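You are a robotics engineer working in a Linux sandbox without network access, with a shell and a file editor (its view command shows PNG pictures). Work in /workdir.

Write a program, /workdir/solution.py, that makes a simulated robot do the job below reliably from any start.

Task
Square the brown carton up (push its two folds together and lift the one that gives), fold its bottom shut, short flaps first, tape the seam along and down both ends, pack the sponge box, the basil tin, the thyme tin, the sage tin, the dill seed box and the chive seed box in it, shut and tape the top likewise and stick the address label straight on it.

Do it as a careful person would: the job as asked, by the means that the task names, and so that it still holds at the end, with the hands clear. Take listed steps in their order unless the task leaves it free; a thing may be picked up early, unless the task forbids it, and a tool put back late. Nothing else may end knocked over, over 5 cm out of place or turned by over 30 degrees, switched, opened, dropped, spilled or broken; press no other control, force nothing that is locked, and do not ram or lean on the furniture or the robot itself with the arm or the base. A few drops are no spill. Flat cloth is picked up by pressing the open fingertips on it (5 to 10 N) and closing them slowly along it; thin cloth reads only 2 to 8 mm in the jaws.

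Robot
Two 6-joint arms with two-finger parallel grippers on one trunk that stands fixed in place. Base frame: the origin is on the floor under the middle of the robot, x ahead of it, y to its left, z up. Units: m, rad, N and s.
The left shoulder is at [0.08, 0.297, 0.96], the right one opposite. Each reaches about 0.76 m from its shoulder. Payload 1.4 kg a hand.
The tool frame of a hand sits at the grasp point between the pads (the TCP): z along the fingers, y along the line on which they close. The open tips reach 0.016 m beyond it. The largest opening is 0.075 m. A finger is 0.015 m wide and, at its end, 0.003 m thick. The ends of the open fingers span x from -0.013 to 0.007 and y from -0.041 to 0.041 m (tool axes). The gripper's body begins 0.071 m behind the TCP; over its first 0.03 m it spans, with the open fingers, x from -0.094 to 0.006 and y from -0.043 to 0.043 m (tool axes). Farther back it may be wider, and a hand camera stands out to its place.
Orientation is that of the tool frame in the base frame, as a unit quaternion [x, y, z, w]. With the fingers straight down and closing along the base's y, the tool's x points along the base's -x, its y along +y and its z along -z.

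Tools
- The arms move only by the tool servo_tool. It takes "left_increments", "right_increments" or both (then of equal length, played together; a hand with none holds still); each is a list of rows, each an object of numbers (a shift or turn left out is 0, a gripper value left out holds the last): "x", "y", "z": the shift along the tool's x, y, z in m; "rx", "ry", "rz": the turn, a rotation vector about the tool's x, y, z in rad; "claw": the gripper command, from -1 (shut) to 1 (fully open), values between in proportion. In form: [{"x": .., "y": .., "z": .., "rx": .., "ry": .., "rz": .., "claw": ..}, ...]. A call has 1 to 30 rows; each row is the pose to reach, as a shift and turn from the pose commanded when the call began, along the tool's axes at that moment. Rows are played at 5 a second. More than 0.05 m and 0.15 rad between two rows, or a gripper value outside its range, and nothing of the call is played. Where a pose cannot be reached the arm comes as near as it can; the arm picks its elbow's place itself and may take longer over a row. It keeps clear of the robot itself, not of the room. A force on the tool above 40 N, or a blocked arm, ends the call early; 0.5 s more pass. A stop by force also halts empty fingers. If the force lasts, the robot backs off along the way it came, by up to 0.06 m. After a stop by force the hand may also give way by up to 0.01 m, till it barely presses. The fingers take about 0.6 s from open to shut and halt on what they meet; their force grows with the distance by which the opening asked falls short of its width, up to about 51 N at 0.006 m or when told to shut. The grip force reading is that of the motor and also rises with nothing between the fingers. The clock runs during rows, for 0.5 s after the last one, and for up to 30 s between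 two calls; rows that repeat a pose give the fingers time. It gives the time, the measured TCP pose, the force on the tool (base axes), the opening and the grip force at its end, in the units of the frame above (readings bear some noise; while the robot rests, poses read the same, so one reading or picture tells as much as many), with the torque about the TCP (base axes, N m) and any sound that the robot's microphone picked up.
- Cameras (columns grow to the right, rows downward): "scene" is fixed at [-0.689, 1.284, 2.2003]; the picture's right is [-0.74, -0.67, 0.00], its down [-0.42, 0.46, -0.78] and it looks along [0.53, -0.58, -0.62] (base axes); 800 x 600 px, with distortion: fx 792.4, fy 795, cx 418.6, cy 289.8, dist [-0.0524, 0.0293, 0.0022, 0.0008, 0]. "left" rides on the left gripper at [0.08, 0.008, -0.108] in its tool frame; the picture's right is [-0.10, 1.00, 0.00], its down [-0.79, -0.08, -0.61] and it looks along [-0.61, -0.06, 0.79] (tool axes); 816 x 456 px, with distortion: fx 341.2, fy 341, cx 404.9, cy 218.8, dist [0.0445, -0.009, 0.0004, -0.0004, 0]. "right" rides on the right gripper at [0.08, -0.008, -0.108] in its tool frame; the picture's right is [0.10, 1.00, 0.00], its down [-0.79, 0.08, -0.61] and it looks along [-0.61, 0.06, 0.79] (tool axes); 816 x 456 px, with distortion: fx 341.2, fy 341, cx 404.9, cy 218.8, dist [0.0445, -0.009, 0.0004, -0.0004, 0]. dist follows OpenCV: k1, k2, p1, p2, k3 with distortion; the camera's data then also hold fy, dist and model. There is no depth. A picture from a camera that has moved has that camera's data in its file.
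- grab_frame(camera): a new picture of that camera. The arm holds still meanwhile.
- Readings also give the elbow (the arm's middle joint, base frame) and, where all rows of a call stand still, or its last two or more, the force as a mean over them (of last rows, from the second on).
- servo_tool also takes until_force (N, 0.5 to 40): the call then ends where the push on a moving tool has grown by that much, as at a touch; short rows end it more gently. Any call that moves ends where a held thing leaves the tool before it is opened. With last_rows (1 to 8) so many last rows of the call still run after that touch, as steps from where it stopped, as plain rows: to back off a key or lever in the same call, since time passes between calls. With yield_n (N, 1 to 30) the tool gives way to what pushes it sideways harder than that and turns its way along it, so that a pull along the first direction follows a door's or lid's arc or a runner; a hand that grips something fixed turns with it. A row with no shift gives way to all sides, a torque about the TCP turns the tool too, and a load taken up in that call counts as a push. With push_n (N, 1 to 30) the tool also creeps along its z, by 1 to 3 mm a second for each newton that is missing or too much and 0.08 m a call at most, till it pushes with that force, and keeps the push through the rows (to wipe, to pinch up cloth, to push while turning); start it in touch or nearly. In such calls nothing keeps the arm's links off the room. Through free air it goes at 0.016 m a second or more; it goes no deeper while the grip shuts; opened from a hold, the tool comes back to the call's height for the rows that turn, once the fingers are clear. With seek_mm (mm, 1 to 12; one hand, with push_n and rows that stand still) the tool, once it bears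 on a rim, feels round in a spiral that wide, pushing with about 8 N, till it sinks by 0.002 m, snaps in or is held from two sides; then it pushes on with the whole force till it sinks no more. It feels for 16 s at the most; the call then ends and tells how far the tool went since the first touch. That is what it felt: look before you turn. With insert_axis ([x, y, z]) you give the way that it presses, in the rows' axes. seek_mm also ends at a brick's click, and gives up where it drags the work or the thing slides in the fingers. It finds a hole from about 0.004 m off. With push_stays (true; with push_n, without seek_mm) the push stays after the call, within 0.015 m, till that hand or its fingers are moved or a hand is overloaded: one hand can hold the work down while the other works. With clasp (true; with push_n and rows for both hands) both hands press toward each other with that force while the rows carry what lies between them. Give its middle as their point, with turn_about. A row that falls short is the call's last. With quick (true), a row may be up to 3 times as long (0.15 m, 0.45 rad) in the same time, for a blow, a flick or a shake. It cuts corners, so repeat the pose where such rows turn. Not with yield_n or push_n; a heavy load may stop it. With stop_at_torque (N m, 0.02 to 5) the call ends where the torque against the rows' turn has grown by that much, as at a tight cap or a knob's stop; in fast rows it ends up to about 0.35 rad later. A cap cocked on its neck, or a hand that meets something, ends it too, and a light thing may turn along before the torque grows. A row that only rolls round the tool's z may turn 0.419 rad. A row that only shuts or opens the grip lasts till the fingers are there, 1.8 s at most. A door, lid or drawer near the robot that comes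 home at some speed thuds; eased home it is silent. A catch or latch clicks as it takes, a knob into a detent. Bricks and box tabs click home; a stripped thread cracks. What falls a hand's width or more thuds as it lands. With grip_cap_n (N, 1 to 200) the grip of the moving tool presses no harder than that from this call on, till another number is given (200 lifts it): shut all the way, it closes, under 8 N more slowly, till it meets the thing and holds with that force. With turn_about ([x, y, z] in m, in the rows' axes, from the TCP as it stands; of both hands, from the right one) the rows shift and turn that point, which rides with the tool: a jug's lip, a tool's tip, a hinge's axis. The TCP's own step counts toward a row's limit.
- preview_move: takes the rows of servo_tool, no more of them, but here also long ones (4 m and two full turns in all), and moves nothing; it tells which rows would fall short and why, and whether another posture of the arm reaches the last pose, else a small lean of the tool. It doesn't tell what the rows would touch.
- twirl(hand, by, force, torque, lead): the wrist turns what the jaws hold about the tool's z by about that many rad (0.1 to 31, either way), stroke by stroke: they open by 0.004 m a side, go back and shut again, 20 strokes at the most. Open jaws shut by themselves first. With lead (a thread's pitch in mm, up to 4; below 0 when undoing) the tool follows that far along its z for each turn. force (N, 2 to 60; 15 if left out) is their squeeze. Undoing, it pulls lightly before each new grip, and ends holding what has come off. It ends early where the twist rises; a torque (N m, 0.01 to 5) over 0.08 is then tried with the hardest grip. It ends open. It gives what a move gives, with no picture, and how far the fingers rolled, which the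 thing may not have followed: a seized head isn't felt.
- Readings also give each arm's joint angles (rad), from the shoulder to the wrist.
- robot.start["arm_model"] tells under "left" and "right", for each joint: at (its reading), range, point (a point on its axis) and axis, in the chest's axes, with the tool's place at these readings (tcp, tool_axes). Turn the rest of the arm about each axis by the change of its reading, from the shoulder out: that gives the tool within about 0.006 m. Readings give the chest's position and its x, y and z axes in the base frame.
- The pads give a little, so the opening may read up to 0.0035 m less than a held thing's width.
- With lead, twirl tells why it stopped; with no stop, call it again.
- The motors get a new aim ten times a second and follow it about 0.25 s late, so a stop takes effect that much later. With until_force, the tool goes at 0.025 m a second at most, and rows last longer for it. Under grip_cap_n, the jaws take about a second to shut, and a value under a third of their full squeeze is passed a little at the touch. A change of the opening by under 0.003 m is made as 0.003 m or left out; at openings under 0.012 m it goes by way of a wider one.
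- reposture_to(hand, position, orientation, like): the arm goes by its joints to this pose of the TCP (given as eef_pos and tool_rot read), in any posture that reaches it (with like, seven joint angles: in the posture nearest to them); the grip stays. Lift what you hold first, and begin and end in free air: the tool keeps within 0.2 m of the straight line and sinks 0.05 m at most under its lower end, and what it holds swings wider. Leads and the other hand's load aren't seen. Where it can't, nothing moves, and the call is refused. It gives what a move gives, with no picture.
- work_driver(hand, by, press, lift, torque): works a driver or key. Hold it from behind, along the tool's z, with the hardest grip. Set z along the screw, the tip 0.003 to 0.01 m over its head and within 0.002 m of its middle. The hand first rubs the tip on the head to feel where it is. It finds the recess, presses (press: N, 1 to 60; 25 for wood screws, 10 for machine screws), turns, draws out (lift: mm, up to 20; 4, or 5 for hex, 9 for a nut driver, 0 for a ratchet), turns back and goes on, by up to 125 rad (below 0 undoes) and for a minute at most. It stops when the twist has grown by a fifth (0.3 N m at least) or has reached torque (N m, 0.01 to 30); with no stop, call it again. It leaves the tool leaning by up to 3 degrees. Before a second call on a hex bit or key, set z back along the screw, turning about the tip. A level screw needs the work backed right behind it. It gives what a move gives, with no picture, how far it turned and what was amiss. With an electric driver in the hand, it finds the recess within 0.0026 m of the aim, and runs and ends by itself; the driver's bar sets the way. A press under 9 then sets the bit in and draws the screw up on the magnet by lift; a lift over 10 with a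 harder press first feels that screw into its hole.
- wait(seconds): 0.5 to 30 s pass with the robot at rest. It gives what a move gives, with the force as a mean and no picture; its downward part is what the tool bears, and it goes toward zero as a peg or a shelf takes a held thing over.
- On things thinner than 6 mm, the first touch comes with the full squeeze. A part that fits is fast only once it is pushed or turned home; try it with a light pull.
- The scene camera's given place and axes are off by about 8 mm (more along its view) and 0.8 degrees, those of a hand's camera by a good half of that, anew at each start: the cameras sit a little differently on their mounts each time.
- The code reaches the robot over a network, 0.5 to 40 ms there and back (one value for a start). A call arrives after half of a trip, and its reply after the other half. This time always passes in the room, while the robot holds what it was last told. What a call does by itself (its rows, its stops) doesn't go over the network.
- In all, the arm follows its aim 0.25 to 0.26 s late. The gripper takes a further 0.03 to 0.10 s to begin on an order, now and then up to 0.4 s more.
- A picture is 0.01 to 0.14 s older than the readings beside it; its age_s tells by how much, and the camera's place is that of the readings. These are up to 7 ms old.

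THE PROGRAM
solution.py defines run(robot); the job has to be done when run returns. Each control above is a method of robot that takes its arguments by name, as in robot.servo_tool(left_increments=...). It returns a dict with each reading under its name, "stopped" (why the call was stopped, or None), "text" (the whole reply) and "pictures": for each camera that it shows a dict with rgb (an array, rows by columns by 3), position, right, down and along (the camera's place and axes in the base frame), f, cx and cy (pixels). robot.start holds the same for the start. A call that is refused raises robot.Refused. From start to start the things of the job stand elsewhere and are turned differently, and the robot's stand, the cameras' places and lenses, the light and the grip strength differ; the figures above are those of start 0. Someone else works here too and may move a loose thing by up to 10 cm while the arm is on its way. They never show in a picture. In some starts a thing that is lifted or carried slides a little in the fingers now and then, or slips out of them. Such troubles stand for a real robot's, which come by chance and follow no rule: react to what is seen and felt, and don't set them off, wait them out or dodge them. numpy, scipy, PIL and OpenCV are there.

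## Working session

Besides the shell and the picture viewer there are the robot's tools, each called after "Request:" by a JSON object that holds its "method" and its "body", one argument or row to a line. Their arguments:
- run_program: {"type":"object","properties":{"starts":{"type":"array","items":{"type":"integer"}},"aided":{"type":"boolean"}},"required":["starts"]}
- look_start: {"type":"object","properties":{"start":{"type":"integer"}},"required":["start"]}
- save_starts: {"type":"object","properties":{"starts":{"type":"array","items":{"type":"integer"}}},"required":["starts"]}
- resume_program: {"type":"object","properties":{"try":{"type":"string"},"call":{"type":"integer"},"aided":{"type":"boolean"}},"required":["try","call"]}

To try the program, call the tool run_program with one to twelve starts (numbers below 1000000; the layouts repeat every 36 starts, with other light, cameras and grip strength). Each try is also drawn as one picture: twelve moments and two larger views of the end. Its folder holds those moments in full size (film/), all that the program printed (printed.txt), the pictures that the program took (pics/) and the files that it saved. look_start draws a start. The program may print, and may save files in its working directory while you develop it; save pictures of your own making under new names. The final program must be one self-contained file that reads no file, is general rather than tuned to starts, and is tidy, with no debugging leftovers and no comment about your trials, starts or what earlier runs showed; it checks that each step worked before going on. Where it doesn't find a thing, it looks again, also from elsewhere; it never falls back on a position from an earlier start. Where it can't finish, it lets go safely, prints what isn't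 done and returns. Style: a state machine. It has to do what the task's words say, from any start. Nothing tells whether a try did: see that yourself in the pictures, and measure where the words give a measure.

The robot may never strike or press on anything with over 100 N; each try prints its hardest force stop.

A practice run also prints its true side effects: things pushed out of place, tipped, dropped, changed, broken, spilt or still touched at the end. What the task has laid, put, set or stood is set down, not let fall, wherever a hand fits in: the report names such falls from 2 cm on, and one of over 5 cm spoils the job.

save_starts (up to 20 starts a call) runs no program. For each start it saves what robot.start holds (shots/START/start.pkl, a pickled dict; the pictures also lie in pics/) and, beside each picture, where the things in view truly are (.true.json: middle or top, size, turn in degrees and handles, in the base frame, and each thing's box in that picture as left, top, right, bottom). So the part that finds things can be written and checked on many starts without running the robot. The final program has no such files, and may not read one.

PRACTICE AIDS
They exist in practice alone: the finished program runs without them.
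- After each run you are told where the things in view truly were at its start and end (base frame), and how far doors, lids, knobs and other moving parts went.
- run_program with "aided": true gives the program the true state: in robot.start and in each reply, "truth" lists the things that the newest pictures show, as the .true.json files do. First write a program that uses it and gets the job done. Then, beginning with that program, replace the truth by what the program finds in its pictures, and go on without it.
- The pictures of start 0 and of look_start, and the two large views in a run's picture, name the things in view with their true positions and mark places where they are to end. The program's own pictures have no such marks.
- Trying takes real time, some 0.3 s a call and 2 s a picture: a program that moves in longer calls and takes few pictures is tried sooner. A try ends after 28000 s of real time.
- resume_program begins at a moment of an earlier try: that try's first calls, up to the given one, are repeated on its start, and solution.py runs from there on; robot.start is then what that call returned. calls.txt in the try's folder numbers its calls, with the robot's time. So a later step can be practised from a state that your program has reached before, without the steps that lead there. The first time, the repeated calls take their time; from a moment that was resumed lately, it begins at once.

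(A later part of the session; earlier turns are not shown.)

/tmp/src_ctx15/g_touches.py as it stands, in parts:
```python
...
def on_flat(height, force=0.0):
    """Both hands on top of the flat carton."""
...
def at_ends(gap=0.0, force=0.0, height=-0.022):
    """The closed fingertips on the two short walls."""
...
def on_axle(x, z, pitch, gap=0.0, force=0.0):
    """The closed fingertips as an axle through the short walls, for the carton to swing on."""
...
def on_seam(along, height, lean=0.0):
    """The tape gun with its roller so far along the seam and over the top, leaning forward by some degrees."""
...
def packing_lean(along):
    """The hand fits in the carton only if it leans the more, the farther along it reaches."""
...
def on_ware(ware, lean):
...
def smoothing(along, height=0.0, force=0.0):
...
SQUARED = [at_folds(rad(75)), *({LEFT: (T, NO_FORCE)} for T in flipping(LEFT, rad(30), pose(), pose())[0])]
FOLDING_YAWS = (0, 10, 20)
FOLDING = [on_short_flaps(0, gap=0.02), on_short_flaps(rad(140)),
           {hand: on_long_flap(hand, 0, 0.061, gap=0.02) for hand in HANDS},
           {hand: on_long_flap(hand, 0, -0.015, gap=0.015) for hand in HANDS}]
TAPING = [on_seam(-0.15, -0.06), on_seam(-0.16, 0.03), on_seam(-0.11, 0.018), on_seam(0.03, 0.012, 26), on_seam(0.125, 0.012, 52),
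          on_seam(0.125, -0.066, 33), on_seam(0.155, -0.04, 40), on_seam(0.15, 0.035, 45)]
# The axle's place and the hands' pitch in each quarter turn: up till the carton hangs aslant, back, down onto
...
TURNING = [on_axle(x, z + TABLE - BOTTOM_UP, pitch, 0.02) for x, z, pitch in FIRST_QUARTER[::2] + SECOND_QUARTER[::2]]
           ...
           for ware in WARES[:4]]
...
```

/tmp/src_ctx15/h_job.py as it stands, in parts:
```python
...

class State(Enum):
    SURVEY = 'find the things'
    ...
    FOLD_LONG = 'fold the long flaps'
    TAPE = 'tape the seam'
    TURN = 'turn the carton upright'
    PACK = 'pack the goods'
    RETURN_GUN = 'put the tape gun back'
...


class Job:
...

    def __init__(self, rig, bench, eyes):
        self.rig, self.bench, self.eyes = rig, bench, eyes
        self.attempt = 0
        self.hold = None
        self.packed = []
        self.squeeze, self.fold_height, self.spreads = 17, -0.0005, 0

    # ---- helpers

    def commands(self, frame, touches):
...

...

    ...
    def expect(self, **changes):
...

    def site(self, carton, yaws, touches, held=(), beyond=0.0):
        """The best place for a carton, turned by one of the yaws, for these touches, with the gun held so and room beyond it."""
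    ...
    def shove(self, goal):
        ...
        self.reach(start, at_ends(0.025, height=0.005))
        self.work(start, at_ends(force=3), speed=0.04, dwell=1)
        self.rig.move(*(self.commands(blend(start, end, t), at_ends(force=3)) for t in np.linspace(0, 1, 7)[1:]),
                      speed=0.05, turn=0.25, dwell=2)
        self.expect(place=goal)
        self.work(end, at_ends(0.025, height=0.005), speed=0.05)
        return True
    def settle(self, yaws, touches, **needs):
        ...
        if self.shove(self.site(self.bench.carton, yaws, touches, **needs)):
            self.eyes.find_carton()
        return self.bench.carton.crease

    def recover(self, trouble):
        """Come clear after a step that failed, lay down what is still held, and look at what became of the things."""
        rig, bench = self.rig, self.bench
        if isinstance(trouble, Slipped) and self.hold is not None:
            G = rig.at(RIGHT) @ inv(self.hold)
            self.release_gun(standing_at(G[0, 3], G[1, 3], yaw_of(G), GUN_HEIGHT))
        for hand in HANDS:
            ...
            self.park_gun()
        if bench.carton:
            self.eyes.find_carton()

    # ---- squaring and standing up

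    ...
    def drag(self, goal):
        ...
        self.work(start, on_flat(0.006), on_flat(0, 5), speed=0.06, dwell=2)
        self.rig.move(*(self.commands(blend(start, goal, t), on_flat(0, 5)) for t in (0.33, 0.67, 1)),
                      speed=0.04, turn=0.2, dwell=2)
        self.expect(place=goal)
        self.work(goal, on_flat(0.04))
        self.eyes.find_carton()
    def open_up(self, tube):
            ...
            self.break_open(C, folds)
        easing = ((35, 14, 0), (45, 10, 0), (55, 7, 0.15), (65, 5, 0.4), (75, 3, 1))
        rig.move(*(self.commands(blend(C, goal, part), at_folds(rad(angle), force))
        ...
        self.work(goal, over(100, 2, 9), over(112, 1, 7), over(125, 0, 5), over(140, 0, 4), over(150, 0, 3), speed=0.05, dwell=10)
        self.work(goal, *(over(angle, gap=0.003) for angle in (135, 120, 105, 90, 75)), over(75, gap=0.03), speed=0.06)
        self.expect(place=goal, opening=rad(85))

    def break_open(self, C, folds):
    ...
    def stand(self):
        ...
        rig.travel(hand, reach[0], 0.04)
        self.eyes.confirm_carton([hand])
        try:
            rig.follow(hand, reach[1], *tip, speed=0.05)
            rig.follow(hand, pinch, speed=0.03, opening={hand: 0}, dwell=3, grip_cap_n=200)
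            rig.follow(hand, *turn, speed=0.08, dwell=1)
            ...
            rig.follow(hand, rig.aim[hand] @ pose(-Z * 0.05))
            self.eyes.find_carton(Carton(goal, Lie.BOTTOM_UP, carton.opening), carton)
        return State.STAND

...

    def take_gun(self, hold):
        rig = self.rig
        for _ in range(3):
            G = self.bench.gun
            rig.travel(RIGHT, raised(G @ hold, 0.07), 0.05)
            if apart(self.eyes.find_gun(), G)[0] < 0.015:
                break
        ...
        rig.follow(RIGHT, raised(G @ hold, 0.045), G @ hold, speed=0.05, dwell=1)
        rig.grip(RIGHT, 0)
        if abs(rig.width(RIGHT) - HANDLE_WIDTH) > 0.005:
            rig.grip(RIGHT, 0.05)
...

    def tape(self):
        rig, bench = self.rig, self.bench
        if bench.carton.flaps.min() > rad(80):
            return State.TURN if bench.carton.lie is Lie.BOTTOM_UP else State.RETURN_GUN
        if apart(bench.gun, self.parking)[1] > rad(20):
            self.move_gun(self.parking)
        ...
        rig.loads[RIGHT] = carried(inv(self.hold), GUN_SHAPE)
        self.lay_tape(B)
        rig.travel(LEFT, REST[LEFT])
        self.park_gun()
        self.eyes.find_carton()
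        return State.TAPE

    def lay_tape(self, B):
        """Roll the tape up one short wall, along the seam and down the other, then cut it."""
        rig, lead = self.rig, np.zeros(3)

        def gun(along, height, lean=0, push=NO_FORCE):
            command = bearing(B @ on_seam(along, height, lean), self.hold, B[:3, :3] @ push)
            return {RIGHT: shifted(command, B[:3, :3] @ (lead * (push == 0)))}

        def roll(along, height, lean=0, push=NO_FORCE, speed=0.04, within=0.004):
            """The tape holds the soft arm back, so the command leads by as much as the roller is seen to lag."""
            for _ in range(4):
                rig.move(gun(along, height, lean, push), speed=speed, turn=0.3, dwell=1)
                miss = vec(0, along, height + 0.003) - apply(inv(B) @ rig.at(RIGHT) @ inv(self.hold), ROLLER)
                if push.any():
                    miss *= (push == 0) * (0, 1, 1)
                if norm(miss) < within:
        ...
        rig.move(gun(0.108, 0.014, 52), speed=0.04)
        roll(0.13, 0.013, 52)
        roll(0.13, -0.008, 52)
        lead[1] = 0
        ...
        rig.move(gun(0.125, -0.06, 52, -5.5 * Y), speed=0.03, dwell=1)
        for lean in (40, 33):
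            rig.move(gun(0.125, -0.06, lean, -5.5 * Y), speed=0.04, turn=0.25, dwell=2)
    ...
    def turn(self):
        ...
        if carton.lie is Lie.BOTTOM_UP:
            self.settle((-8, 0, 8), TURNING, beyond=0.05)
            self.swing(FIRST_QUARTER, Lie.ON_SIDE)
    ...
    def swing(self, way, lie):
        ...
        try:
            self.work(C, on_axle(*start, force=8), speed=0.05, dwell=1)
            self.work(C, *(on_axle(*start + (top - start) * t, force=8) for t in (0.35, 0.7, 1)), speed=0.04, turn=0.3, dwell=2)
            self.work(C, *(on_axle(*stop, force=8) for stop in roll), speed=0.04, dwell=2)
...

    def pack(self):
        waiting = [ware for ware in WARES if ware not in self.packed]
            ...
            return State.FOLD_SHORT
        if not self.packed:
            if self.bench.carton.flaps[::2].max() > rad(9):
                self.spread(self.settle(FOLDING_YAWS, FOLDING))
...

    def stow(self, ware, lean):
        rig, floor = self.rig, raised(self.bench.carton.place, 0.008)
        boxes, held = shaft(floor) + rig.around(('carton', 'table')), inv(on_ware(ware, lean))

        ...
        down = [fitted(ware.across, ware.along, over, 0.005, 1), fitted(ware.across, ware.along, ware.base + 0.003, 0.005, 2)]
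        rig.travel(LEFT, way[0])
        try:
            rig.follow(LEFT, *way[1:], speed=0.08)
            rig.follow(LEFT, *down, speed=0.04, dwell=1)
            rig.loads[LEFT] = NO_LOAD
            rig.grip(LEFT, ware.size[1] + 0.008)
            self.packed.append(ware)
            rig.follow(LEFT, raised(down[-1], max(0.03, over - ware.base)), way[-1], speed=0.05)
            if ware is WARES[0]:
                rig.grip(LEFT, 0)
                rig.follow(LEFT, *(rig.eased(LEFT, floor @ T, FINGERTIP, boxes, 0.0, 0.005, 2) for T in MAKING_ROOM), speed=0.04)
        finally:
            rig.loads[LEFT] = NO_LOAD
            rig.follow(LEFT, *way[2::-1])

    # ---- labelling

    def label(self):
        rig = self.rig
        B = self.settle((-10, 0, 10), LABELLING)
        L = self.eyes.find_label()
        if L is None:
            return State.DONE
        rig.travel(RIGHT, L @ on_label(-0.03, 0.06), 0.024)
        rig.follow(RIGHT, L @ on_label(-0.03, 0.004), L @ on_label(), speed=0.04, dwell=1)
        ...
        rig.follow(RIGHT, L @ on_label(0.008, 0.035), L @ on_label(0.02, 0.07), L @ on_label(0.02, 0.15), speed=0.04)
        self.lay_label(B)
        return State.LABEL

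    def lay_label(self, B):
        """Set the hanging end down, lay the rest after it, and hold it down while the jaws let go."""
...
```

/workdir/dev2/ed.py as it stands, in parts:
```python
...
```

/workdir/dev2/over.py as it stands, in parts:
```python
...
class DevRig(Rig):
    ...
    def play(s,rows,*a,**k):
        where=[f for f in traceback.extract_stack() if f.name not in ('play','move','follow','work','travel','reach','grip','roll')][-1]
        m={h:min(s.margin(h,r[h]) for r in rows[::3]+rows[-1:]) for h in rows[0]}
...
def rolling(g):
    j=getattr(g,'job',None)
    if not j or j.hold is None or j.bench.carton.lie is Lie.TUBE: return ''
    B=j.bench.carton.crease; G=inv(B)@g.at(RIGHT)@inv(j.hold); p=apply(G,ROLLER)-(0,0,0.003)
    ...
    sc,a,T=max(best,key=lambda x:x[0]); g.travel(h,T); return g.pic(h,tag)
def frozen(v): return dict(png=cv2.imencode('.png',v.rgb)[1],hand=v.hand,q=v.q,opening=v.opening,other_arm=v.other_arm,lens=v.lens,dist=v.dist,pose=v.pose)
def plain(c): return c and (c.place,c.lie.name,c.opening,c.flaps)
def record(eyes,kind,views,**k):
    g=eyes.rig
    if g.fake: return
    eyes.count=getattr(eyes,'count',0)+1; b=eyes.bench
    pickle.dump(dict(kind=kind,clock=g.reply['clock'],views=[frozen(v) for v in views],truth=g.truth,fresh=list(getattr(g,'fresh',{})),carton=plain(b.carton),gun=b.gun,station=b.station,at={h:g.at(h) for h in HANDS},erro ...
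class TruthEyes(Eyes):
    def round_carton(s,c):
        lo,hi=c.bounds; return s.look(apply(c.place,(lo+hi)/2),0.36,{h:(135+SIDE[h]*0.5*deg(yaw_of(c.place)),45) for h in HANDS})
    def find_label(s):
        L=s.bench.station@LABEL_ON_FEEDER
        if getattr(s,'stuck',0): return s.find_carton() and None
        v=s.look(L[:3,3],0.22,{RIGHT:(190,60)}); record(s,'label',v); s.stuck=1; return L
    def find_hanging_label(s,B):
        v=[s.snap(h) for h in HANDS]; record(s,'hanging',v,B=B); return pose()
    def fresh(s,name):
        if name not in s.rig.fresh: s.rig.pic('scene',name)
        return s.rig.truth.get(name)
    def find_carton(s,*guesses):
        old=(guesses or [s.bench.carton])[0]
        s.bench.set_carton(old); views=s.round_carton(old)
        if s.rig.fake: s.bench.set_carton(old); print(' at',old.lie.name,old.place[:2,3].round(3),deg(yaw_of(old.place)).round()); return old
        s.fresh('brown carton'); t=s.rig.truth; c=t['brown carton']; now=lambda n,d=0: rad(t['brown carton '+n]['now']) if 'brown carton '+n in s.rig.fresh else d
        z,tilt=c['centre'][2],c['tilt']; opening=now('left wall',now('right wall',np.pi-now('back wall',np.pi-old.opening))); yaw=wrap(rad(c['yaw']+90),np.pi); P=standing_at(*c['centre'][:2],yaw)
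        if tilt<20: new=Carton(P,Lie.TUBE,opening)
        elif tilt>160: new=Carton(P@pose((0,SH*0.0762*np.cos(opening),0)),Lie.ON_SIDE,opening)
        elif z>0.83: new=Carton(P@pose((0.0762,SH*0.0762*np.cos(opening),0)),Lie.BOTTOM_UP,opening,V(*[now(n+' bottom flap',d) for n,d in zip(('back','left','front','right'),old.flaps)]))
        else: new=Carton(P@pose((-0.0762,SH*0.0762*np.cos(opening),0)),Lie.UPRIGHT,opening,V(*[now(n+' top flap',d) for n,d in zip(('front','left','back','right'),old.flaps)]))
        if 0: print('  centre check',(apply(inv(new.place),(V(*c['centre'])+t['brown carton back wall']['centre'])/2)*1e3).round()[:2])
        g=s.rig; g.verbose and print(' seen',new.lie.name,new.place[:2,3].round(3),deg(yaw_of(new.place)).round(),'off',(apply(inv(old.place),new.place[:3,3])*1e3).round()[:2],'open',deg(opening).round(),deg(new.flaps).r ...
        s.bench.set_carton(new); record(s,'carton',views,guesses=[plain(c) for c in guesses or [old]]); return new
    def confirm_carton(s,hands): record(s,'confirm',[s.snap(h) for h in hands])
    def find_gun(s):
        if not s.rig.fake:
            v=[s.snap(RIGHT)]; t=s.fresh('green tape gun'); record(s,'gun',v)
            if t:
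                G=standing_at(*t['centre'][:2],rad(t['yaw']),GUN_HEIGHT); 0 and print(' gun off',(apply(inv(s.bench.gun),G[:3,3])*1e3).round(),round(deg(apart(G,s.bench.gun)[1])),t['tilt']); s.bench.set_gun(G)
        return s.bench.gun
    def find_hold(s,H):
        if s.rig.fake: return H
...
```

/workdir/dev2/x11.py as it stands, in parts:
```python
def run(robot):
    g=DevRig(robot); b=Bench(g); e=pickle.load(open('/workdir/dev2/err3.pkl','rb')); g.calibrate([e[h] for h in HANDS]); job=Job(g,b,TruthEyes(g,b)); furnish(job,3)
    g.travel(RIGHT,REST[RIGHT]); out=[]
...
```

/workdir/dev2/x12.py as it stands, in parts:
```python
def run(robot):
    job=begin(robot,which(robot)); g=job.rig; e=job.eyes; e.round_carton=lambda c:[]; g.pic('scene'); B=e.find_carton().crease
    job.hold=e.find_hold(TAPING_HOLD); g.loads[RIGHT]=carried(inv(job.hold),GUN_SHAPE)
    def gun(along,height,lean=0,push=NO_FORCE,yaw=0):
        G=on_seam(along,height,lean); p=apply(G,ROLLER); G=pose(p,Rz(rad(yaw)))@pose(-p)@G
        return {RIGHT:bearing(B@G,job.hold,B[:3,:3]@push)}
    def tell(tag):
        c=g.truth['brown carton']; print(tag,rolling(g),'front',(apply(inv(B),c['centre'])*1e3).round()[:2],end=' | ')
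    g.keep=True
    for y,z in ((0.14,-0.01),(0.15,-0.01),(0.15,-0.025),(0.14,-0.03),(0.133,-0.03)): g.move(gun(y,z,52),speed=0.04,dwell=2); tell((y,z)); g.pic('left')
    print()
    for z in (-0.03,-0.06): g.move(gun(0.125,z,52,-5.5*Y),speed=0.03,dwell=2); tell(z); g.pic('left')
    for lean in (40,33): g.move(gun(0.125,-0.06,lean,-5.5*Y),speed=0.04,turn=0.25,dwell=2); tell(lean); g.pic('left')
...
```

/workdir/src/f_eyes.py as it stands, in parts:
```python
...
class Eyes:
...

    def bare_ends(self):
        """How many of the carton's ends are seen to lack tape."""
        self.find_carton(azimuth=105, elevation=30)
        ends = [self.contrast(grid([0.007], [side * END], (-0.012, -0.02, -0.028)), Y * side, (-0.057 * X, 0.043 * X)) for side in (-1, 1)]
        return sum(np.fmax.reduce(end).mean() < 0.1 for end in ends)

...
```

```bash
cd /workdir; cat > /tmp/p2.py <<'EOF'
import sys; sys.path.insert(0,'/workdir/dev2')
from ed import *
J='src/h_job.py'
sub(J,"""    TAPE = 'tape the seam'
""","""    TAPE = 'tape the seam'
    CHECK_TAPE = 'see that the tape runs down both ends'
""")
sub(J,"""        self.hold = None
        self.packed = []
""","""        self.hold = self.in_hand = None
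        self.packed, self.strips = [], Counter()
""")
sub(J,"""    # ---- helpers
""","""    def carry_out(self):
        \"\"\"Go from state to state until the job is done or a step has failed too often; gives the last state.\"\"\"
        state, visits = State.SURVEY, Counter()
        while state is not State.DONE:
            step = state, self.bench.carton and self.bench.carton.lie, len(self.packed)
            self.attempt = visits[step]
            visits[step] += 1
            if self.attempt > MOST_ATTEMPTS:
                break
            try:
                state = getattr(self, state.name.lower())()
            except Trouble as trouble:
                print(f'Trying to {state.value}: {trouble}.')
                if not self.recover(trouble):
                    break
        return state

    def recover(self, trouble):
        \"\"\"Come clear after a step that failed, lay down what is still held, and look at what became of the carton.\"\"\"
        rig = self.rig
        for _ in range(3):
            try:
                if isinstance(trouble, Slipped):
                    self.let_go()
                for hand in HANDS:
                    rig.back_off(hand)
                if self.hold is not None:
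                    self.park_gun()
                if self.in_hand:
                    self.put_back()
                if self.bench.carton:
                    self.eyes.find_carton()
                return True
            except Trouble as again:
                trouble = again
        return False

    def let_go(self):
        \"\"\"What has slipped from a hand lies under it.\"\"\"
        if self.hold is not None:
            self.release_gun(under(self.rig.at(RIGHT) @ inv(self.hold), GUN_HEIGHT))
        if self.in_hand:
            ware, grasp = self.in_hand
            self.release_ware(under(self.rig.at(LEFT) @ inv(grasp), self.bench.wares[ware.name][2, 3]))

    def leave(self):
        \"\"\"Leave the tape gun in its place and the hands clear.\"\"\"
        with contextlib.suppress(Trouble):
            if self.bench.gun is not None:
                self.return_gun()
        for hand in HANDS:
            with contextlib.suppress(Trouble):
                self.rig.travel(hand, REST[hand])

    def survey(self):
        self.eyes.survey(aside=15 * self.attempt * (-1) ** self.attempt)
        return State.SQUARE

    # ---- helpers
""")
sub(J,"class State(Enum):","MOST_ATTEMPTS = 7\n\n\nclass State(Enum):")
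between(J,"""    def recover(self, trouble):
        \"\"\"Come clear after a step that failed, lay down what is still held, and look at what became of the things.""","    # ---- squaring and standing up",'''    def come_over(self, hand, place, grasp_at, find, heights, opening):
        """Bring a hand down over a thing by steps, following it if it is moved; gives the thing's place and the grasp."""
        for _ in range(5):
            grasp = grasp_at(place)
            for height in heights:
                hover = raised(place @ grasp, height)
                if height == heights[0]:
                    self.rig.travel(hand, hover, opening, dwell=1)
                else:
                    self.rig.follow(hand, hover, speed=0.06, dwell=1)
                place = find()
                if any(vec(*apart(self.rig.aim[hand], raised(place @ grasp, height))) > (0.015, 0.2)):
                    break
            else:
                return place, grasp
        raise Trouble('the hand did not come over what it is to take')

''')
sub(J,"""    def site(self, carton,""",'''    def attempting(self, **changes):
        """The carton is about to be changed so, unless the step fails."""
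        self.bench.set_carton(replace(self.bench.carton, **changes), self.bench.carton)

    def site(self, carton,''')
sub(J,"""        self.work(start, at_ends(force=3), speed=0.04, dwell=1)
""","""        self.work(start, at_ends(force=3), speed=0.04, dwell=1)
        self.attempting(place=goal)
""")
sub(J,"""        self.expect(place=goal)
        self.work(end, at_ends""","""        self.work(end, at_ends""")
sub(J,"""        self.rig.move(*(self.commands(blend(start, goal, t), on_flat(0, 5)) for t in (0.33, 0.67, 1)),
                      speed=0.04, turn=0.2, dwell=2)
        self.expect(place=goal)
""","""        self.attempting(place=goal)
        self.rig.move(*(self.commands(blend(start, goal, t), on_flat(0, 5)) for t in (0.33, 0.67, 1)),
                      speed=0.04, turn=0.2, dwell=2)
""")
sub(J,"""        easing = ((35, 14, 0)""","""        self.bench.set_carton(replace(tube, place=goal, opening=rad(85)), replace(tube, opening=rad(30)), tube)
        easing = ((35, 14, 0)""")
sub(J,"""speed=0.06)
        self.expect(place=goal, opening=rad(85))
""","""speed=0.06)
""")
sub(J,"""        self.eyes.confirm_carton([hand])
        try:
""","""        self.eyes.confirm_carton([hand])
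        self.attempting(place=goal, lie=Lie.BOTTOM_UP)
        try:
""")
sub(J,"""            self.eyes.find_carton(Carton(goal, Lie.BOTTOM_UP, carton.opening), carton)
""","""        self.eyes.find_carton()
""")
between(J,"    def take_gun(self, hold):","        rig.grip(RIGHT, 0)\n        if abs",'''    def take_gun(self, hold):
        rig = self.rig
        G, _ = self.come_over(RIGHT, self.bench.gun, lambda place: hold, self.eyes.find_gun, (0.07, 0.045), 0.05)
        rig.follow(RIGHT, raised(G @ hold, 0.04), G @ hold, speed=0.05, dwell=1)
''')
sub(J,"""        rig, bench = self.rig, self.bench
        if bench.carton.flaps.min() > rad(80):
            return State.TURN if bench.carton.lie is Lie.BOTTOM_UP else State.RETURN_GUN
""","""        rig, bench = self.rig, self.bench
""")
sub(J,"""        self.lay_tape(B)
        rig.travel(LEFT, REST[LEFT])
        self.park_gun()
        self.eyes.find_carton()
        return State.TAPE
""","""        self.lay_tape(B)
        self.strips[bench.carton.lie] += 1
        rig.travel(LEFT, REST[LEFT])
        self.park_gun()
        self.eyes.find_carton()
        return State.CHECK_TAPE

    def check_tape(self):
        lie = self.bench.carton.lie
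        if not self.bench.carton.shut:
            return State.FOLD_LONG
        if lie is Lie.BOTTOM_UP:
            self.settle(TURNING_YAWS, TURNING, beyond=0.05)
        else:
            self.settle(LABELLING_YAWS, LABELLING)
        if self.eyes.bare_ends():
            if self.strips[lie] < 2:
                return State.TAPE
            print('The tape may not run down both ends.')
        return State.TURN if lie is Lie.BOTTOM_UP else State.RETURN_GUN
""")
sub(J,"""        if bench.carton""" if 0 else """        if apart(bench.gun, self.parking)[1] > rad(20):""","""        if any(vec(*apart(bench.gun, self.parking)) > (0.04, rad(20))):""")
sub(J,"self.settle((-8, 0, 8), TURNING, beyond=0.05)","self.settle(TURNING_YAWS, TURNING, beyond=0.05)")
sub('src/g_touches.py',"FOLDING_YAWS = (0, 10, 20)","FOLDING_YAWS, TURNING_YAWS, LABELLING_YAWS = (0, 10, 20), (-8, 0, 8), (-10, 0, 10)")
sub('src/g_touches.py',"on_seam(0.125, 0.012, 52),\n          on_seam(0.125, -0.066, 33)","on_seam(0.125, 0.012, 52),\n          on_seam(0.148, -0.015, 52), on_seam(0.125, -0.066, 33)")
between(J,"        roll(0.13, 0.013, 52)\n","        for lean in (40, 33):","""        roll(0.135, 0.013, 52)
        rig.move(gun(0.148, -0.005, 52), gun(0.148, -0.025, 52), speed=0.04, dwell=1)
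        roll(0.134, -0.028, 52)
        lead[1] = 0
        for height in -0.03, -0.06:
            rig.move(gun(0.125, height, 52, -5.5 * Y), speed=0.03, dwell=2)
""")
between(J,"""        try:
            self.work(C, on_axle(*start, force=8)""","    def pack(self):","""        self.attempting(place=C @ pose(X * roll[-1][0]), lie=lie, flaps=np.zeros(4))
        self.work(C, on_axle(*start, force=8), speed=0.05, dwell=1)
        self.work(C, *(on_axle(*start + (top - start) * t, force=8) for t in (0.35, 0.7, 1)), speed=0.04, turn=0.3, dwell=2)
        self.work(C, *(on_axle(*stop, force=8) for stop in roll), speed=0.04, dwell=2)
        self.work(C, on_axle(*roll[-1], gap=0.02), speed=0.05)
        self.eyes.find_carton()

""")
between(J,"        if not self.packed:\n","    def stow(self",'''        if not self.packed and self.bench.carton.flaps[::2].max() > rad(9):
            self.spread(self.settle(FOLDING_YAWS, FOLDING))
        if not self.packed or self.attempt:
            self.settle((-35, -20, -5), PACKING)
            self.rig.travel(RIGHT, REST[RIGHT])
            self.eyes.find_wares(waiting)
        self.pick(waiting[0])
        self.stow(*self.in_hand)
        self.eyes.find_carton()
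        return State.PACK

    def pick(self, ware):
        """Take a ware by its top with the left hand."""
        rig, opening, ideal = self.rig, min(JAW, ware.size[1] + 0.022), packing_lean(ware.along)

        def grasp_at(place):
            def worth(way):
                q, margin = inverse(LEFT, place @ pose(R=Rz(way[0])) @ on_ware(ware, way[1]))
                room = rig.clearance(LEFT, q, opening, ('table', 'tray', ware.name))
                return 3 * min(margin, 0.15) + 40 * min(room, 0.012) - 0.02 * abs(q[5]) - 0.3 * abs(way[1] - ideal)

            turn, lean = max(grid(rad(np.arange(0, 360, 45 if ware.round else 180)), ideal + rad((-25, -15, -8, 0, 8))), key=worth)
            return pose(R=Rz(turn)) @ on_ware(ware, lean)

        place, grasp = self.come_over(LEFT, self.bench.wares[ware.name], grasp_at, lambda: self.eyes.find_ware(ware), (0.06, 0.03), opening)
        T = place @ grasp
        rig.follow(LEFT, raised(T, 0.027), T, speed=0.05, dwell=1)
        rig.grip(LEFT, 0, force=15)
        if abs(rig.width(LEFT) - ware.size[1]) > 0.005:
            rig.grip(LEFT, opening)
            raise Trouble(f'the hand missed the {ware.name}')
        self.in_hand, rig.loads[LEFT] = (ware, grasp), balls(inv(grasp)[:3, 3], ware.size[2] / 2 + 0.005)
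        self.bench.forget(ware.name)
        rig.follow(LEFT, raised(T, 0.06))

    def put_back(self):
        ware, grasp = self.in_hand
        place = self.bench.wares[ware.name]
        self.rig.travel(LEFT, raised(place @ grasp, 0.06))
        self.rig.follow(LEFT, raised(place @ grasp, 0.002), speed=0.05, dwell=1)
        self.release_ware(place)

    def release_ware(self, place):
        ware, self.in_hand, self.rig.loads[LEFT] = self.in_hand[0], None, NO_LOAD
        self.bench.set_ware(ware, place)
        self.rig.grip(LEFT, min(JAW, ware.size[1] + 0.015))
        self.rig.follow(LEFT, raised(self.rig.aim[LEFT], 0.05))

''')
sub(J,"""    def stow(self, ware, lean):
        rig, floor = self.rig, raised(self.bench.carton.place, 0.008)
""","""    def stow(self, ware, grasp):
        rig, floor, lean = self.rig, raised(self.bench.carton.place, 0.008), np.arctan2(-grasp[2, 0] * -1, -grasp[2, 2])
""")
between(J,"        rig.travel(LEFT, way[0])\n","    # ---- labelling",'''        rig.travel(LEFT, way[0])
        try:
            with contextlib.suppress(Slipped):
                rig.follow(LEFT, *way[1:], speed=0.08)
                rig.follow(LEFT, *down, speed=0.04, dwell=1)
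            self.in_hand, rig.loads[LEFT] = None, NO_LOAD
            self.packed.append(ware)
            rig.grip(LEFT, ware.size[1] + 0.008)
            rig.follow(LEFT, raised(down[-1], max(0.03, over - ware.base)), way[-1], speed=0.05)
            if ware is WARES[0]:
                rig.grip(LEFT, 0)
                rig.follow(LEFT, *(rig.eased(LEFT, floor @ T, FINGERTIP, boxes, 0.0, 0.005, 2) for T in MAKING_ROOM), speed=0.04)
        finally:
            rig.follow(LEFT, *(T for T in way[2::-1] if T[2, 3] > min(rig.aim[LEFT][2, 3], way[0][2, 3] - 0.001)))

''')
sub(J,"""        B = self.settle((-10, 0, 10), LABELLING)
        L = self.eyes.find_label()
        if L is None:
            return State.DONE
""","""        if self.eyes.sees_label_on_carton():
            return State.DONE
        self.settle(LABELLING_YAWS, LABELLING)
        L = self.eyes.find_label()
""")
sub(J,"""        self.lay_label(B)
        return State.LABEL

    def lay_label(self, B):""","""        self.lay_label()
        self.eyes.find_carton()
        return State.LABEL

    def lay_label(self):""")
sub(J,"""        rig = self.rig
        self.reach(B, smoothing(0.13, 0.06))
""","""        rig = self.rig
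        with contextlib.suppress(Trouble):
            self.reach(self.bench.carton.crease, smoothing(0.13, 0.06))
        B = self.bench.carton.crease
""")
open('/workdir/src/h_job.py','a').write('''

def run(robot):
    rig = Rig(robot)
    bench = Bench(rig)
    job = Job(rig, bench, Eyes(rig, bench))
    state = job.carry_out()
    job.leave()
    if state is not State.DONE:
        left_out = ', '.join(ware.name for ware in WARES if ware not in job.packed) or 'nothing'
        print(f'Not done: {state.value}, and all that follows it. Not packed: {left_out}.')
''')
EOF
python3 /tmp/p2.py; python3 - <<'EOF'
import sys; sys.path.insert(0,'/workdir/dev2')
from data import *
for lean in (0.3,-0.2):
    g=pose(R=Rz(1.0))@on_ware(WARES[0],lean); print(lean,np.arctan2(g[2,0],-g[2,2]))
EOF
```

```text
0.3 0.3
-0.2 -0.2
```

```bash
cd /workdir; cat > /tmp/p3.py <<'EOF'
import sys; sys.path.insert(0,'/workdir/dev2')
from ed import *
J='src/h_job.py'
sub(J,"np.arctan2(-grasp[2, 0] * -1, -grasp[2, 2])","np.arctan2(grasp[2, 0], -grasp[2, 2])")
between(J,"        rig.travel(LEFT, way[0])\n","    # ---- labelling",'''        rig.travel(LEFT, way[0])
        try:
            rig.follow(LEFT, *way[1:], speed=0.08)
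            rig.follow(LEFT, *down, speed=0.04, dwell=1)
            self.count_packed()
            rig.grip(LEFT, ware.size[1] + 0.008)
            rig.follow(LEFT, raised(down[-1], max(0.03, over - ware.base)), way[-1], speed=0.05)
            if ware is WARES[0]:
                rig.grip(LEFT, 0)
                rig.follow(LEFT, *(rig.eased(LEFT, floor @ T, FINGERTIP, boxes, 0.0, 0.005, 2) for T in MAKING_ROOM), speed=0.04)
        except Slipped:
            self.count_packed()
        finally:
            rig.follow(LEFT, *(T for T in way[2:0:-1] if T[2, 3] > rig.aim[LEFT][2, 3]), way[0])

    def count_packed(self):
        self.packed.append(self.in_hand[0])
        self.in_hand, self.rig.loads[LEFT] = None, NO_LOAD

''')
between(J,"    def carry_out(self):","    def recover(self",'''    def carry_out(self):
        """Go from state to state until the job is done or a step has failed too often."""
        visits = Counter()
        while self.state is not State.DONE:
            step = self.state, self.bench.carton and self.bench.carton.lie, len(self.packed)
            self.attempt = visits[step]
            visits[step] += 1
            if self.attempt > MOST_ATTEMPTS:
                return
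            try:
                self.state = getattr(self, self.state.name.lower())()
            except Trouble as trouble:
                print(f'Trying to {self.state.value}: {trouble}.')
                if not self.recover(trouble):
                    return

''')
sub(J,"        self.attempt = 0\n","        self.state, self.attempt = State.SURVEY, 0\n")
sub(J,"self.packed, self.strips = [], Counter()","self.packed, self.strips, self.tape_lacking = [], Counter(), False")
sub(J,"""    def tape(self):
        rig, bench = self.rig, self.bench
""","""    def tape(self):
        rig, bench = self.rig, self.bench
        if bench.carton.shut and not self.tape_lacking:
            return State.CHECK_TAPE
""")
sub(J,"""        self.lay_tape(B)
        self.strips[bench.carton.lie] += 1
""","""        self.strips[bench.carton.lie] += 1
        self.tape_lacking = False
        self.lay_tape(B)
""")
sub(J,"""        if self.eyes.bare_ends():
            if self.strips[lie] < 2:
                return State.TAPE
            print('The tape may not run down both ends.')
""","""        if self.eyes.sees_bare_end():
            self.tape_lacking = self.strips[lie] < 2
            if self.tape_lacking:
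                return State.TAPE
            print('The tape may not run down both ends.')
""")
sub('src/f_eyes.py','''    def bare_ends(self):
        """How many of the carton's ends are seen to lack tape."""
''','''    def sees_bare_end(self):
        """Whether one of the carton's ends lacks tape, which is warmer in colour than the card."""
''')
sub('src/f_eyes.py',"return sum(np.fmax.reduce(end).mean() < 0.1 for end in ends)","return any(np.fmax.reduce(end).mean() < 0.1 for end in ends)")
between(J,"    state = job.carry_out()",None,'''    job.carry_out()
    job.leave()
    if job.state is not State.DONE:
        left_out = ', '.join(ware.name for ware in WARES if ware not in job.packed) or 'nothing'
        print(f'Not done: {job.state.value}, and all that follows it. Not packed: {left_out}.')
''')
s=open('/workdir/dev2/over.py').read()
head=s[:s.index('def frozen(v)')]
head=head.replace("'reach','grip','roll')","'reach','grip','roll','go','come_over')")
open('/workdir/dev2/over3.py','w').write(head+'''def frozen(v): return dict(png=cv2.imencode('.png',v.rgb)[1],hand=v.hand,q=v.q,opening=v.opening,other_arm=v.other_arm,lens=v.lens,dist=v.dist,pose=v.pose)
def plain(c): return c and (c.place,c.lie.name,c.opening,c.flaps)
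def note(g,text):
    with open('log.txt','a') as f: f.write(f"{g.reply['clock']:.1f} # {text}\\n")
def true_carton(g):
    t=g.truth; c=t.get('brown carton')
    if not c or 'brown carton' not in g.fresh: return None
    now=lambda n,d=np.nan: rad(t['brown carton '+n]['now']) if 'brown carton '+n in g.fresh else d
    z,tilt=c['centre'][2],c['tilt']; opening=now('left wall',now('right wall',np.pi-now('back wall',np.pi/2))); yaw=wrap(rad(c['yaw']+90),np.pi); P=standing_at(*c['centre'][:2],yaw)
    if tilt<20: return Carton(P,Lie.TUBE,opening)
    if tilt>160: return Carton(P@pose((0,SH*0.0762*np.cos(opening),0)),Lie.ON_SIDE,opening)
    if z>0.83: return Carton(P@pose((0.0762,SH*0.0762*np.cos(opening),0)),Lie.BOTTOM_UP,opening,V(*[now(n+' bottom flap') for n in ('back','left','front','right')]))
    return Carton(P@pose((-0.0762,SH*0.0762*np.cos(opening),0)),Lie.UPRIGHT,opening,V(*[now(n+' top flap') for n in ('front','left','back','right')]))
def off(A,B): D=inv(A)@B; return np.r_[D[:2,3]*1e3,deg(yaw_of(D))].round().astype(int).tolist()
def tell_carton(c): return f"{c.lie.name} {c.place[:2,3].round(3)} yaw {deg(yaw_of(c.place)):.0f} open {deg(c.opening):.0f} {deg(c.flaps).round()}"
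_best=best; LAST=[None]
def best(fits): LAST[0]=_best(fits); return LAST[0]
class DevEyes(Eyes):
    count=0; taken=None
    def snap(s,h):
        v=Eyes.snap(s,h)
        if s.taken is not None: s.taken.append(v)
        return v
def watched(name,kind):
    def f(s,*a,**k):
        g,b=s.rig,s.bench
        if s.taken is not None: return getattr(Eyes,name)(s,*a,**k)
        s.taken=[]; before=dict(guesses=[plain(c) for c in b.cartons],gun0=b.gun,wares0=dict(b.wares)); t0=time.process_time(); r='TROUBLE'
        try: r=getattr(Eyes,name)(s,*a,**k); return r
        finally:
            views,s.taken=s.taken,None; t=g.truth; x=''
            if kind in ('carton','ends') and not isinstance(r,str):
                c=true_carton(g); x=tell_carton(b.carton)+f" dz {s.sight.values[3]*1e3:.0f} vs guess {off(before['guesses'][0][0],b.carton.place)}"+(f" ERR {off(c.place,b.carton.place)} {c.lie.name*(c.lie!=b.carton.lie)} {deg(c.opening):.0f} {deg(c.flaps).round()}" if c else '')
            if kind=='ends': x+=f" bare {r} "+str([np.fmax.reduce(s.contrast(grid([0.007],[side*END],(-0.012,-0.02,-0.028,-0.04,-0.05)),Y*side,(-0.057*X,0.043*X))).round(2).tolist() for side in (-1,1)])
            if kind=='gun' and 'green tape gun' in g.fresh: u=t['green tape gun']; x=f"moved {off(before['gun0'],b.gun)} ERR {off(standing_at(*u['centre'][:2],rad(u['yaw'])),b.gun)}"
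            if kind=='ware':
                w=a[0]; x=f"{w.name} moved {off(before['wares0'][w.name],b.wares[w.name])}"
                if w.name in g.fresh: u=t[w.name]; x+=f" ERR {off(standing_at(*u['centre'][:2],yaw_of(b.wares[w.name])),b.wares[w.name])[:2]} {0 if w.round else deg(wrap(yaw_of(b.wares[w.name])-rad(u['yaw']+90*(w.name[0]=='c')),np.pi)):.0f}"
            if kind in ('hold','hanging'): x=str((LAST[0].values*np.r_[1e3,1e3,57.3,1e3,57.3][:len(LAST[0].values)]).round(1))
            note(g,f"{kind} n{len(views)} share {LAST[0].share if LAST[0] and kind not in ('confirm','survey') else 0:.2f} cpu {time.process_time()-t0:.0f} {x} {r if isinstance(r,str) else ''}")
            s.count+=1; pickle.dump(dict(kind=kind,clock=g.reply['clock'],views=[frozen(v) for v in views],truth=g.truth,fresh=list(g.fresh),carton=plain(b.carton),gun=b.gun,station=b.station,tray=b.tray,at={h:g.at(h) for h in HANDS},errors=g.errors,args=[getattr(v,'name',v) if not isinstance(v,dict) else list(v) for v in a],**before),open('look%03d_%s.pkl'%(s.count,kind),'wb'))
    setattr(DevEyes,name,f)
for n,k in dict(survey='survey',find_carton='carton',confirm_carton='confirm',sees_bare_end='ends',find_gun='gun',find_hold='hold',find_ware='ware',find_wares='wares',find_label='label',find_hanging_label='hanging').items(): watched(n,k)
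def mark(job):
    g,b=job.rig,job.bench
    g.marks.append(pickle.loads(pickle.dumps(dict(clock=g.reply['clock'],pos=g.reply['right_eef_pos']+g.reply['left_eef_pos'] if isinstance(g.reply['left_eef_pos'],list) else [*g.reply['right_eef_pos'],*g.reply['left_eef_pos']],tag=job.state.name,rig=dict(errors=g.errors,aim=g.aim,loads=g.loads,truth=g.truth),obstacles=g.obstacles,
        bench={k:getattr(b,k) for k in ('marks','station','gun','tray','wares')},cartons=[plain(c) for c in b.cartons],packed=len(job.packed),strips={k.name:v for k,v in job.strips.items()},job={k:getattr(job,k) for k in ('hold','tape_lacking','squeeze','fold_height','spreads')})))); pickle.dump(g.marks,open('marks3.pkl','wb'))
def resume(job):
    g,b,r=job.rig,job.bench,job.rig.robot.start; p=[*r['right_eef_pos'],*r['left_eef_pos']]
    ms=[(abs(m['clock']-r['clock'])+100*norm(V(*p)-m['pos']),f,m) for f in sorted(glob.glob('/workdir/runs/*/marks3.pkl'))[-40:] for m in pickle.load(open(f,'rb'))]
    d,f,m=min(ms,key=lambda x:x[0]); print('resumed',f[14:-11],m['tag'],round(m['clock']),round(d,1))
    g.errors,g.loads,g.truth=m['rig']['errors'],m['rig']['loads'],m['rig']['truth']; g.aim={h:g.at(h) for h in HANDS}; g.obstacles.update(m['obstacles']); b.__dict__.update(m['bench']); job.__dict__.update(m['job'])
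    b.set_carton(*[Carton(c[0],Lie[c[1]],c[2],c[3]) for c in m['cartons']]); job.packed=WARES[:m['packed']]; job.strips=Counter({Lie[k]:v for k,v in m['strips'].items()}); job.state=State[m['tag']]
class DevJob(Job):
    last=None; until=()
    def recover(s,e):
        print('  at',round(s.rig.reply['clock']),[(x.name,x.lineno) for x in traceback.extract_tb(e.__traceback__)[2:-1]]); note(s.rig,f'TROUBLE {e}'); return Job.recover(s,e)
def staged(name):
    def f(s):
        if s.state in s.until: return State.DONE
        if s.bench.carton: mark(s)
        note(s.rig,f'STATE {name} {s.attempt}')
        if s.state is not s.last: print(s.state.name,round(s.rig.reply['clock']),end='; ',flush=True); s.last=s.state
        return getattr(Job,name)(s)
    setattr(DevJob,name,f)
for st in State:
    if st is not State.DONE: staged(st.name.lower())
def begin(robot):
    g=DevRig(robot); b=Bench(g); g.job=job=DevJob(g,b,DevEyes(g,b))
    if robot.start['clock']>0: resume(job)
    return job
def run(robot):
    job=begin(robot)
    if robot.start['clock']>0: job.eyes.find_carton()
    job.carry_out(); job.until=(); job.leave(); print('END',job.state.name,round(job.rig.reply['clock']),'cpu',round(time.process_time()))
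''')
sub('dev2/over3.py',"if not j or j.hold is None or","if not j or j.hold is None or not j.bench.carton or")
EOF
python3 /tmp/p3.py; cat > dev2/mk3.sh <<'EOF'
#!/bin/bash
cd /workdir; cat src/[a-z]_*.py dev2/over3.py "$@" > solution.py
EOF
chmod +x dev2/mk3.sh; dev2/mk3.sh; python3 -m pyflakes solution.py 2>/dev/null | head; python3 -c "
import solution"; cat dev/fake.py | head -60
```

```text
"""offline kinematic robot: python dev/fake.py RUN TAG  (runs solution.py from that mark)"""
import sys,pickle,os,numpy as np,time
from scipy.spatial.transform import Rotation as Ro
sys.path.insert(0,'/workdir'); import solution as S
class Fake:
    Refused=RuntimeError
    def __init__(s,run,tag):
        if tag=='0':
            st=pickle.load(open(f'/workdir/shots/{run}/start.pkl','rb')); s.clock=0; s.w={h:0.075 for h in S.HANDS}; s.truth=[]; s.T={h:S.pose(st[h+'_eef_pos'],Ro.from_quat(st[h+'_tool_rot']).as_matrix()) for h in S.HANDS}; s.start=s.rep(); return
        start=int(run.split('start')[1]); m=[x for x in pickle.load(open(f'/workdir/runs/{run}/marks.pkl','rb')) if x['tag']==tag][-1]
        s.clock=m['clock']; s.T={h:np.eye(4) for h in S.HANDS}; s.w={h:0.0 for h in S.HANDS}; s.truth=list(m['truth'].values()); s.start=s.rep()
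        s.T={h:m['told'][h] if 'told' in m else S.old_told(start,h,m['cmd'][h]) for h in S.HANDS}; s.start=s.rep(); s.start['right_eef_pos']=m['pos']; s.log=[]
    def rep(s):
        r=dict(clock=s.clock,stopped=None,text='',truth=s.truth)
        for h,T in s.T.items():
            r[h+'_eef_pos']=T[:3,3].tolist(); r[h+'_tool_rot']=Ro.from_matrix(T[:3,:3]).as_quat().tolist(); r[h+'_gripper_width']=s.w[h]; r[h+'_joint angles']=np.insert(S.inverse(h,T)[0],2,0); r[h+'_contact_force']=[0,0,0]; r[h+'_grasp_force']=0; r[h+'_wrist_torque']=[0,0,0]
        return r
    def servo_tool(s,**k):
        for h in S.HANDS:
            rows=k.get(h+'_increments')
            if not rows: continue
            last=T0=s.T[h]
            for r in rows:
                T=T0@S.nudge([r.get(a,0) for a in ('x','y','z','rx','ry','rz')]); d,a=S.apart(last,T); last=T
                if d>0.05 or a>0.15: print('  FAKE: row too long',h,round(d,3),round(a,3))
                if 'claw' in r: s.w[h]=(r['claw']+1)*0.0375
            s.T[h]=T; n=len(rows)
        s.clock+=0.2*n+0.5; return s.rep()
    def reposture_to(s,**k): return s.rep()
    def wait(s,seconds): return s.rep()
    def grab_frame(s,camera):
        r=s.rep(); r['pictures']={camera:dict(rgb=np.zeros((4,4,3),np.uint8))}; return r
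if __name__=='__main__':
    os.makedirs('/tmp/fake',exist_ok=True); os.chdir('/tmp/fake'); t=time.time(); r=Fake(sys.argv[1],sys.argv[2]); S.run(r); print('clock',r.clock,'cpu',time.time()-t)
```

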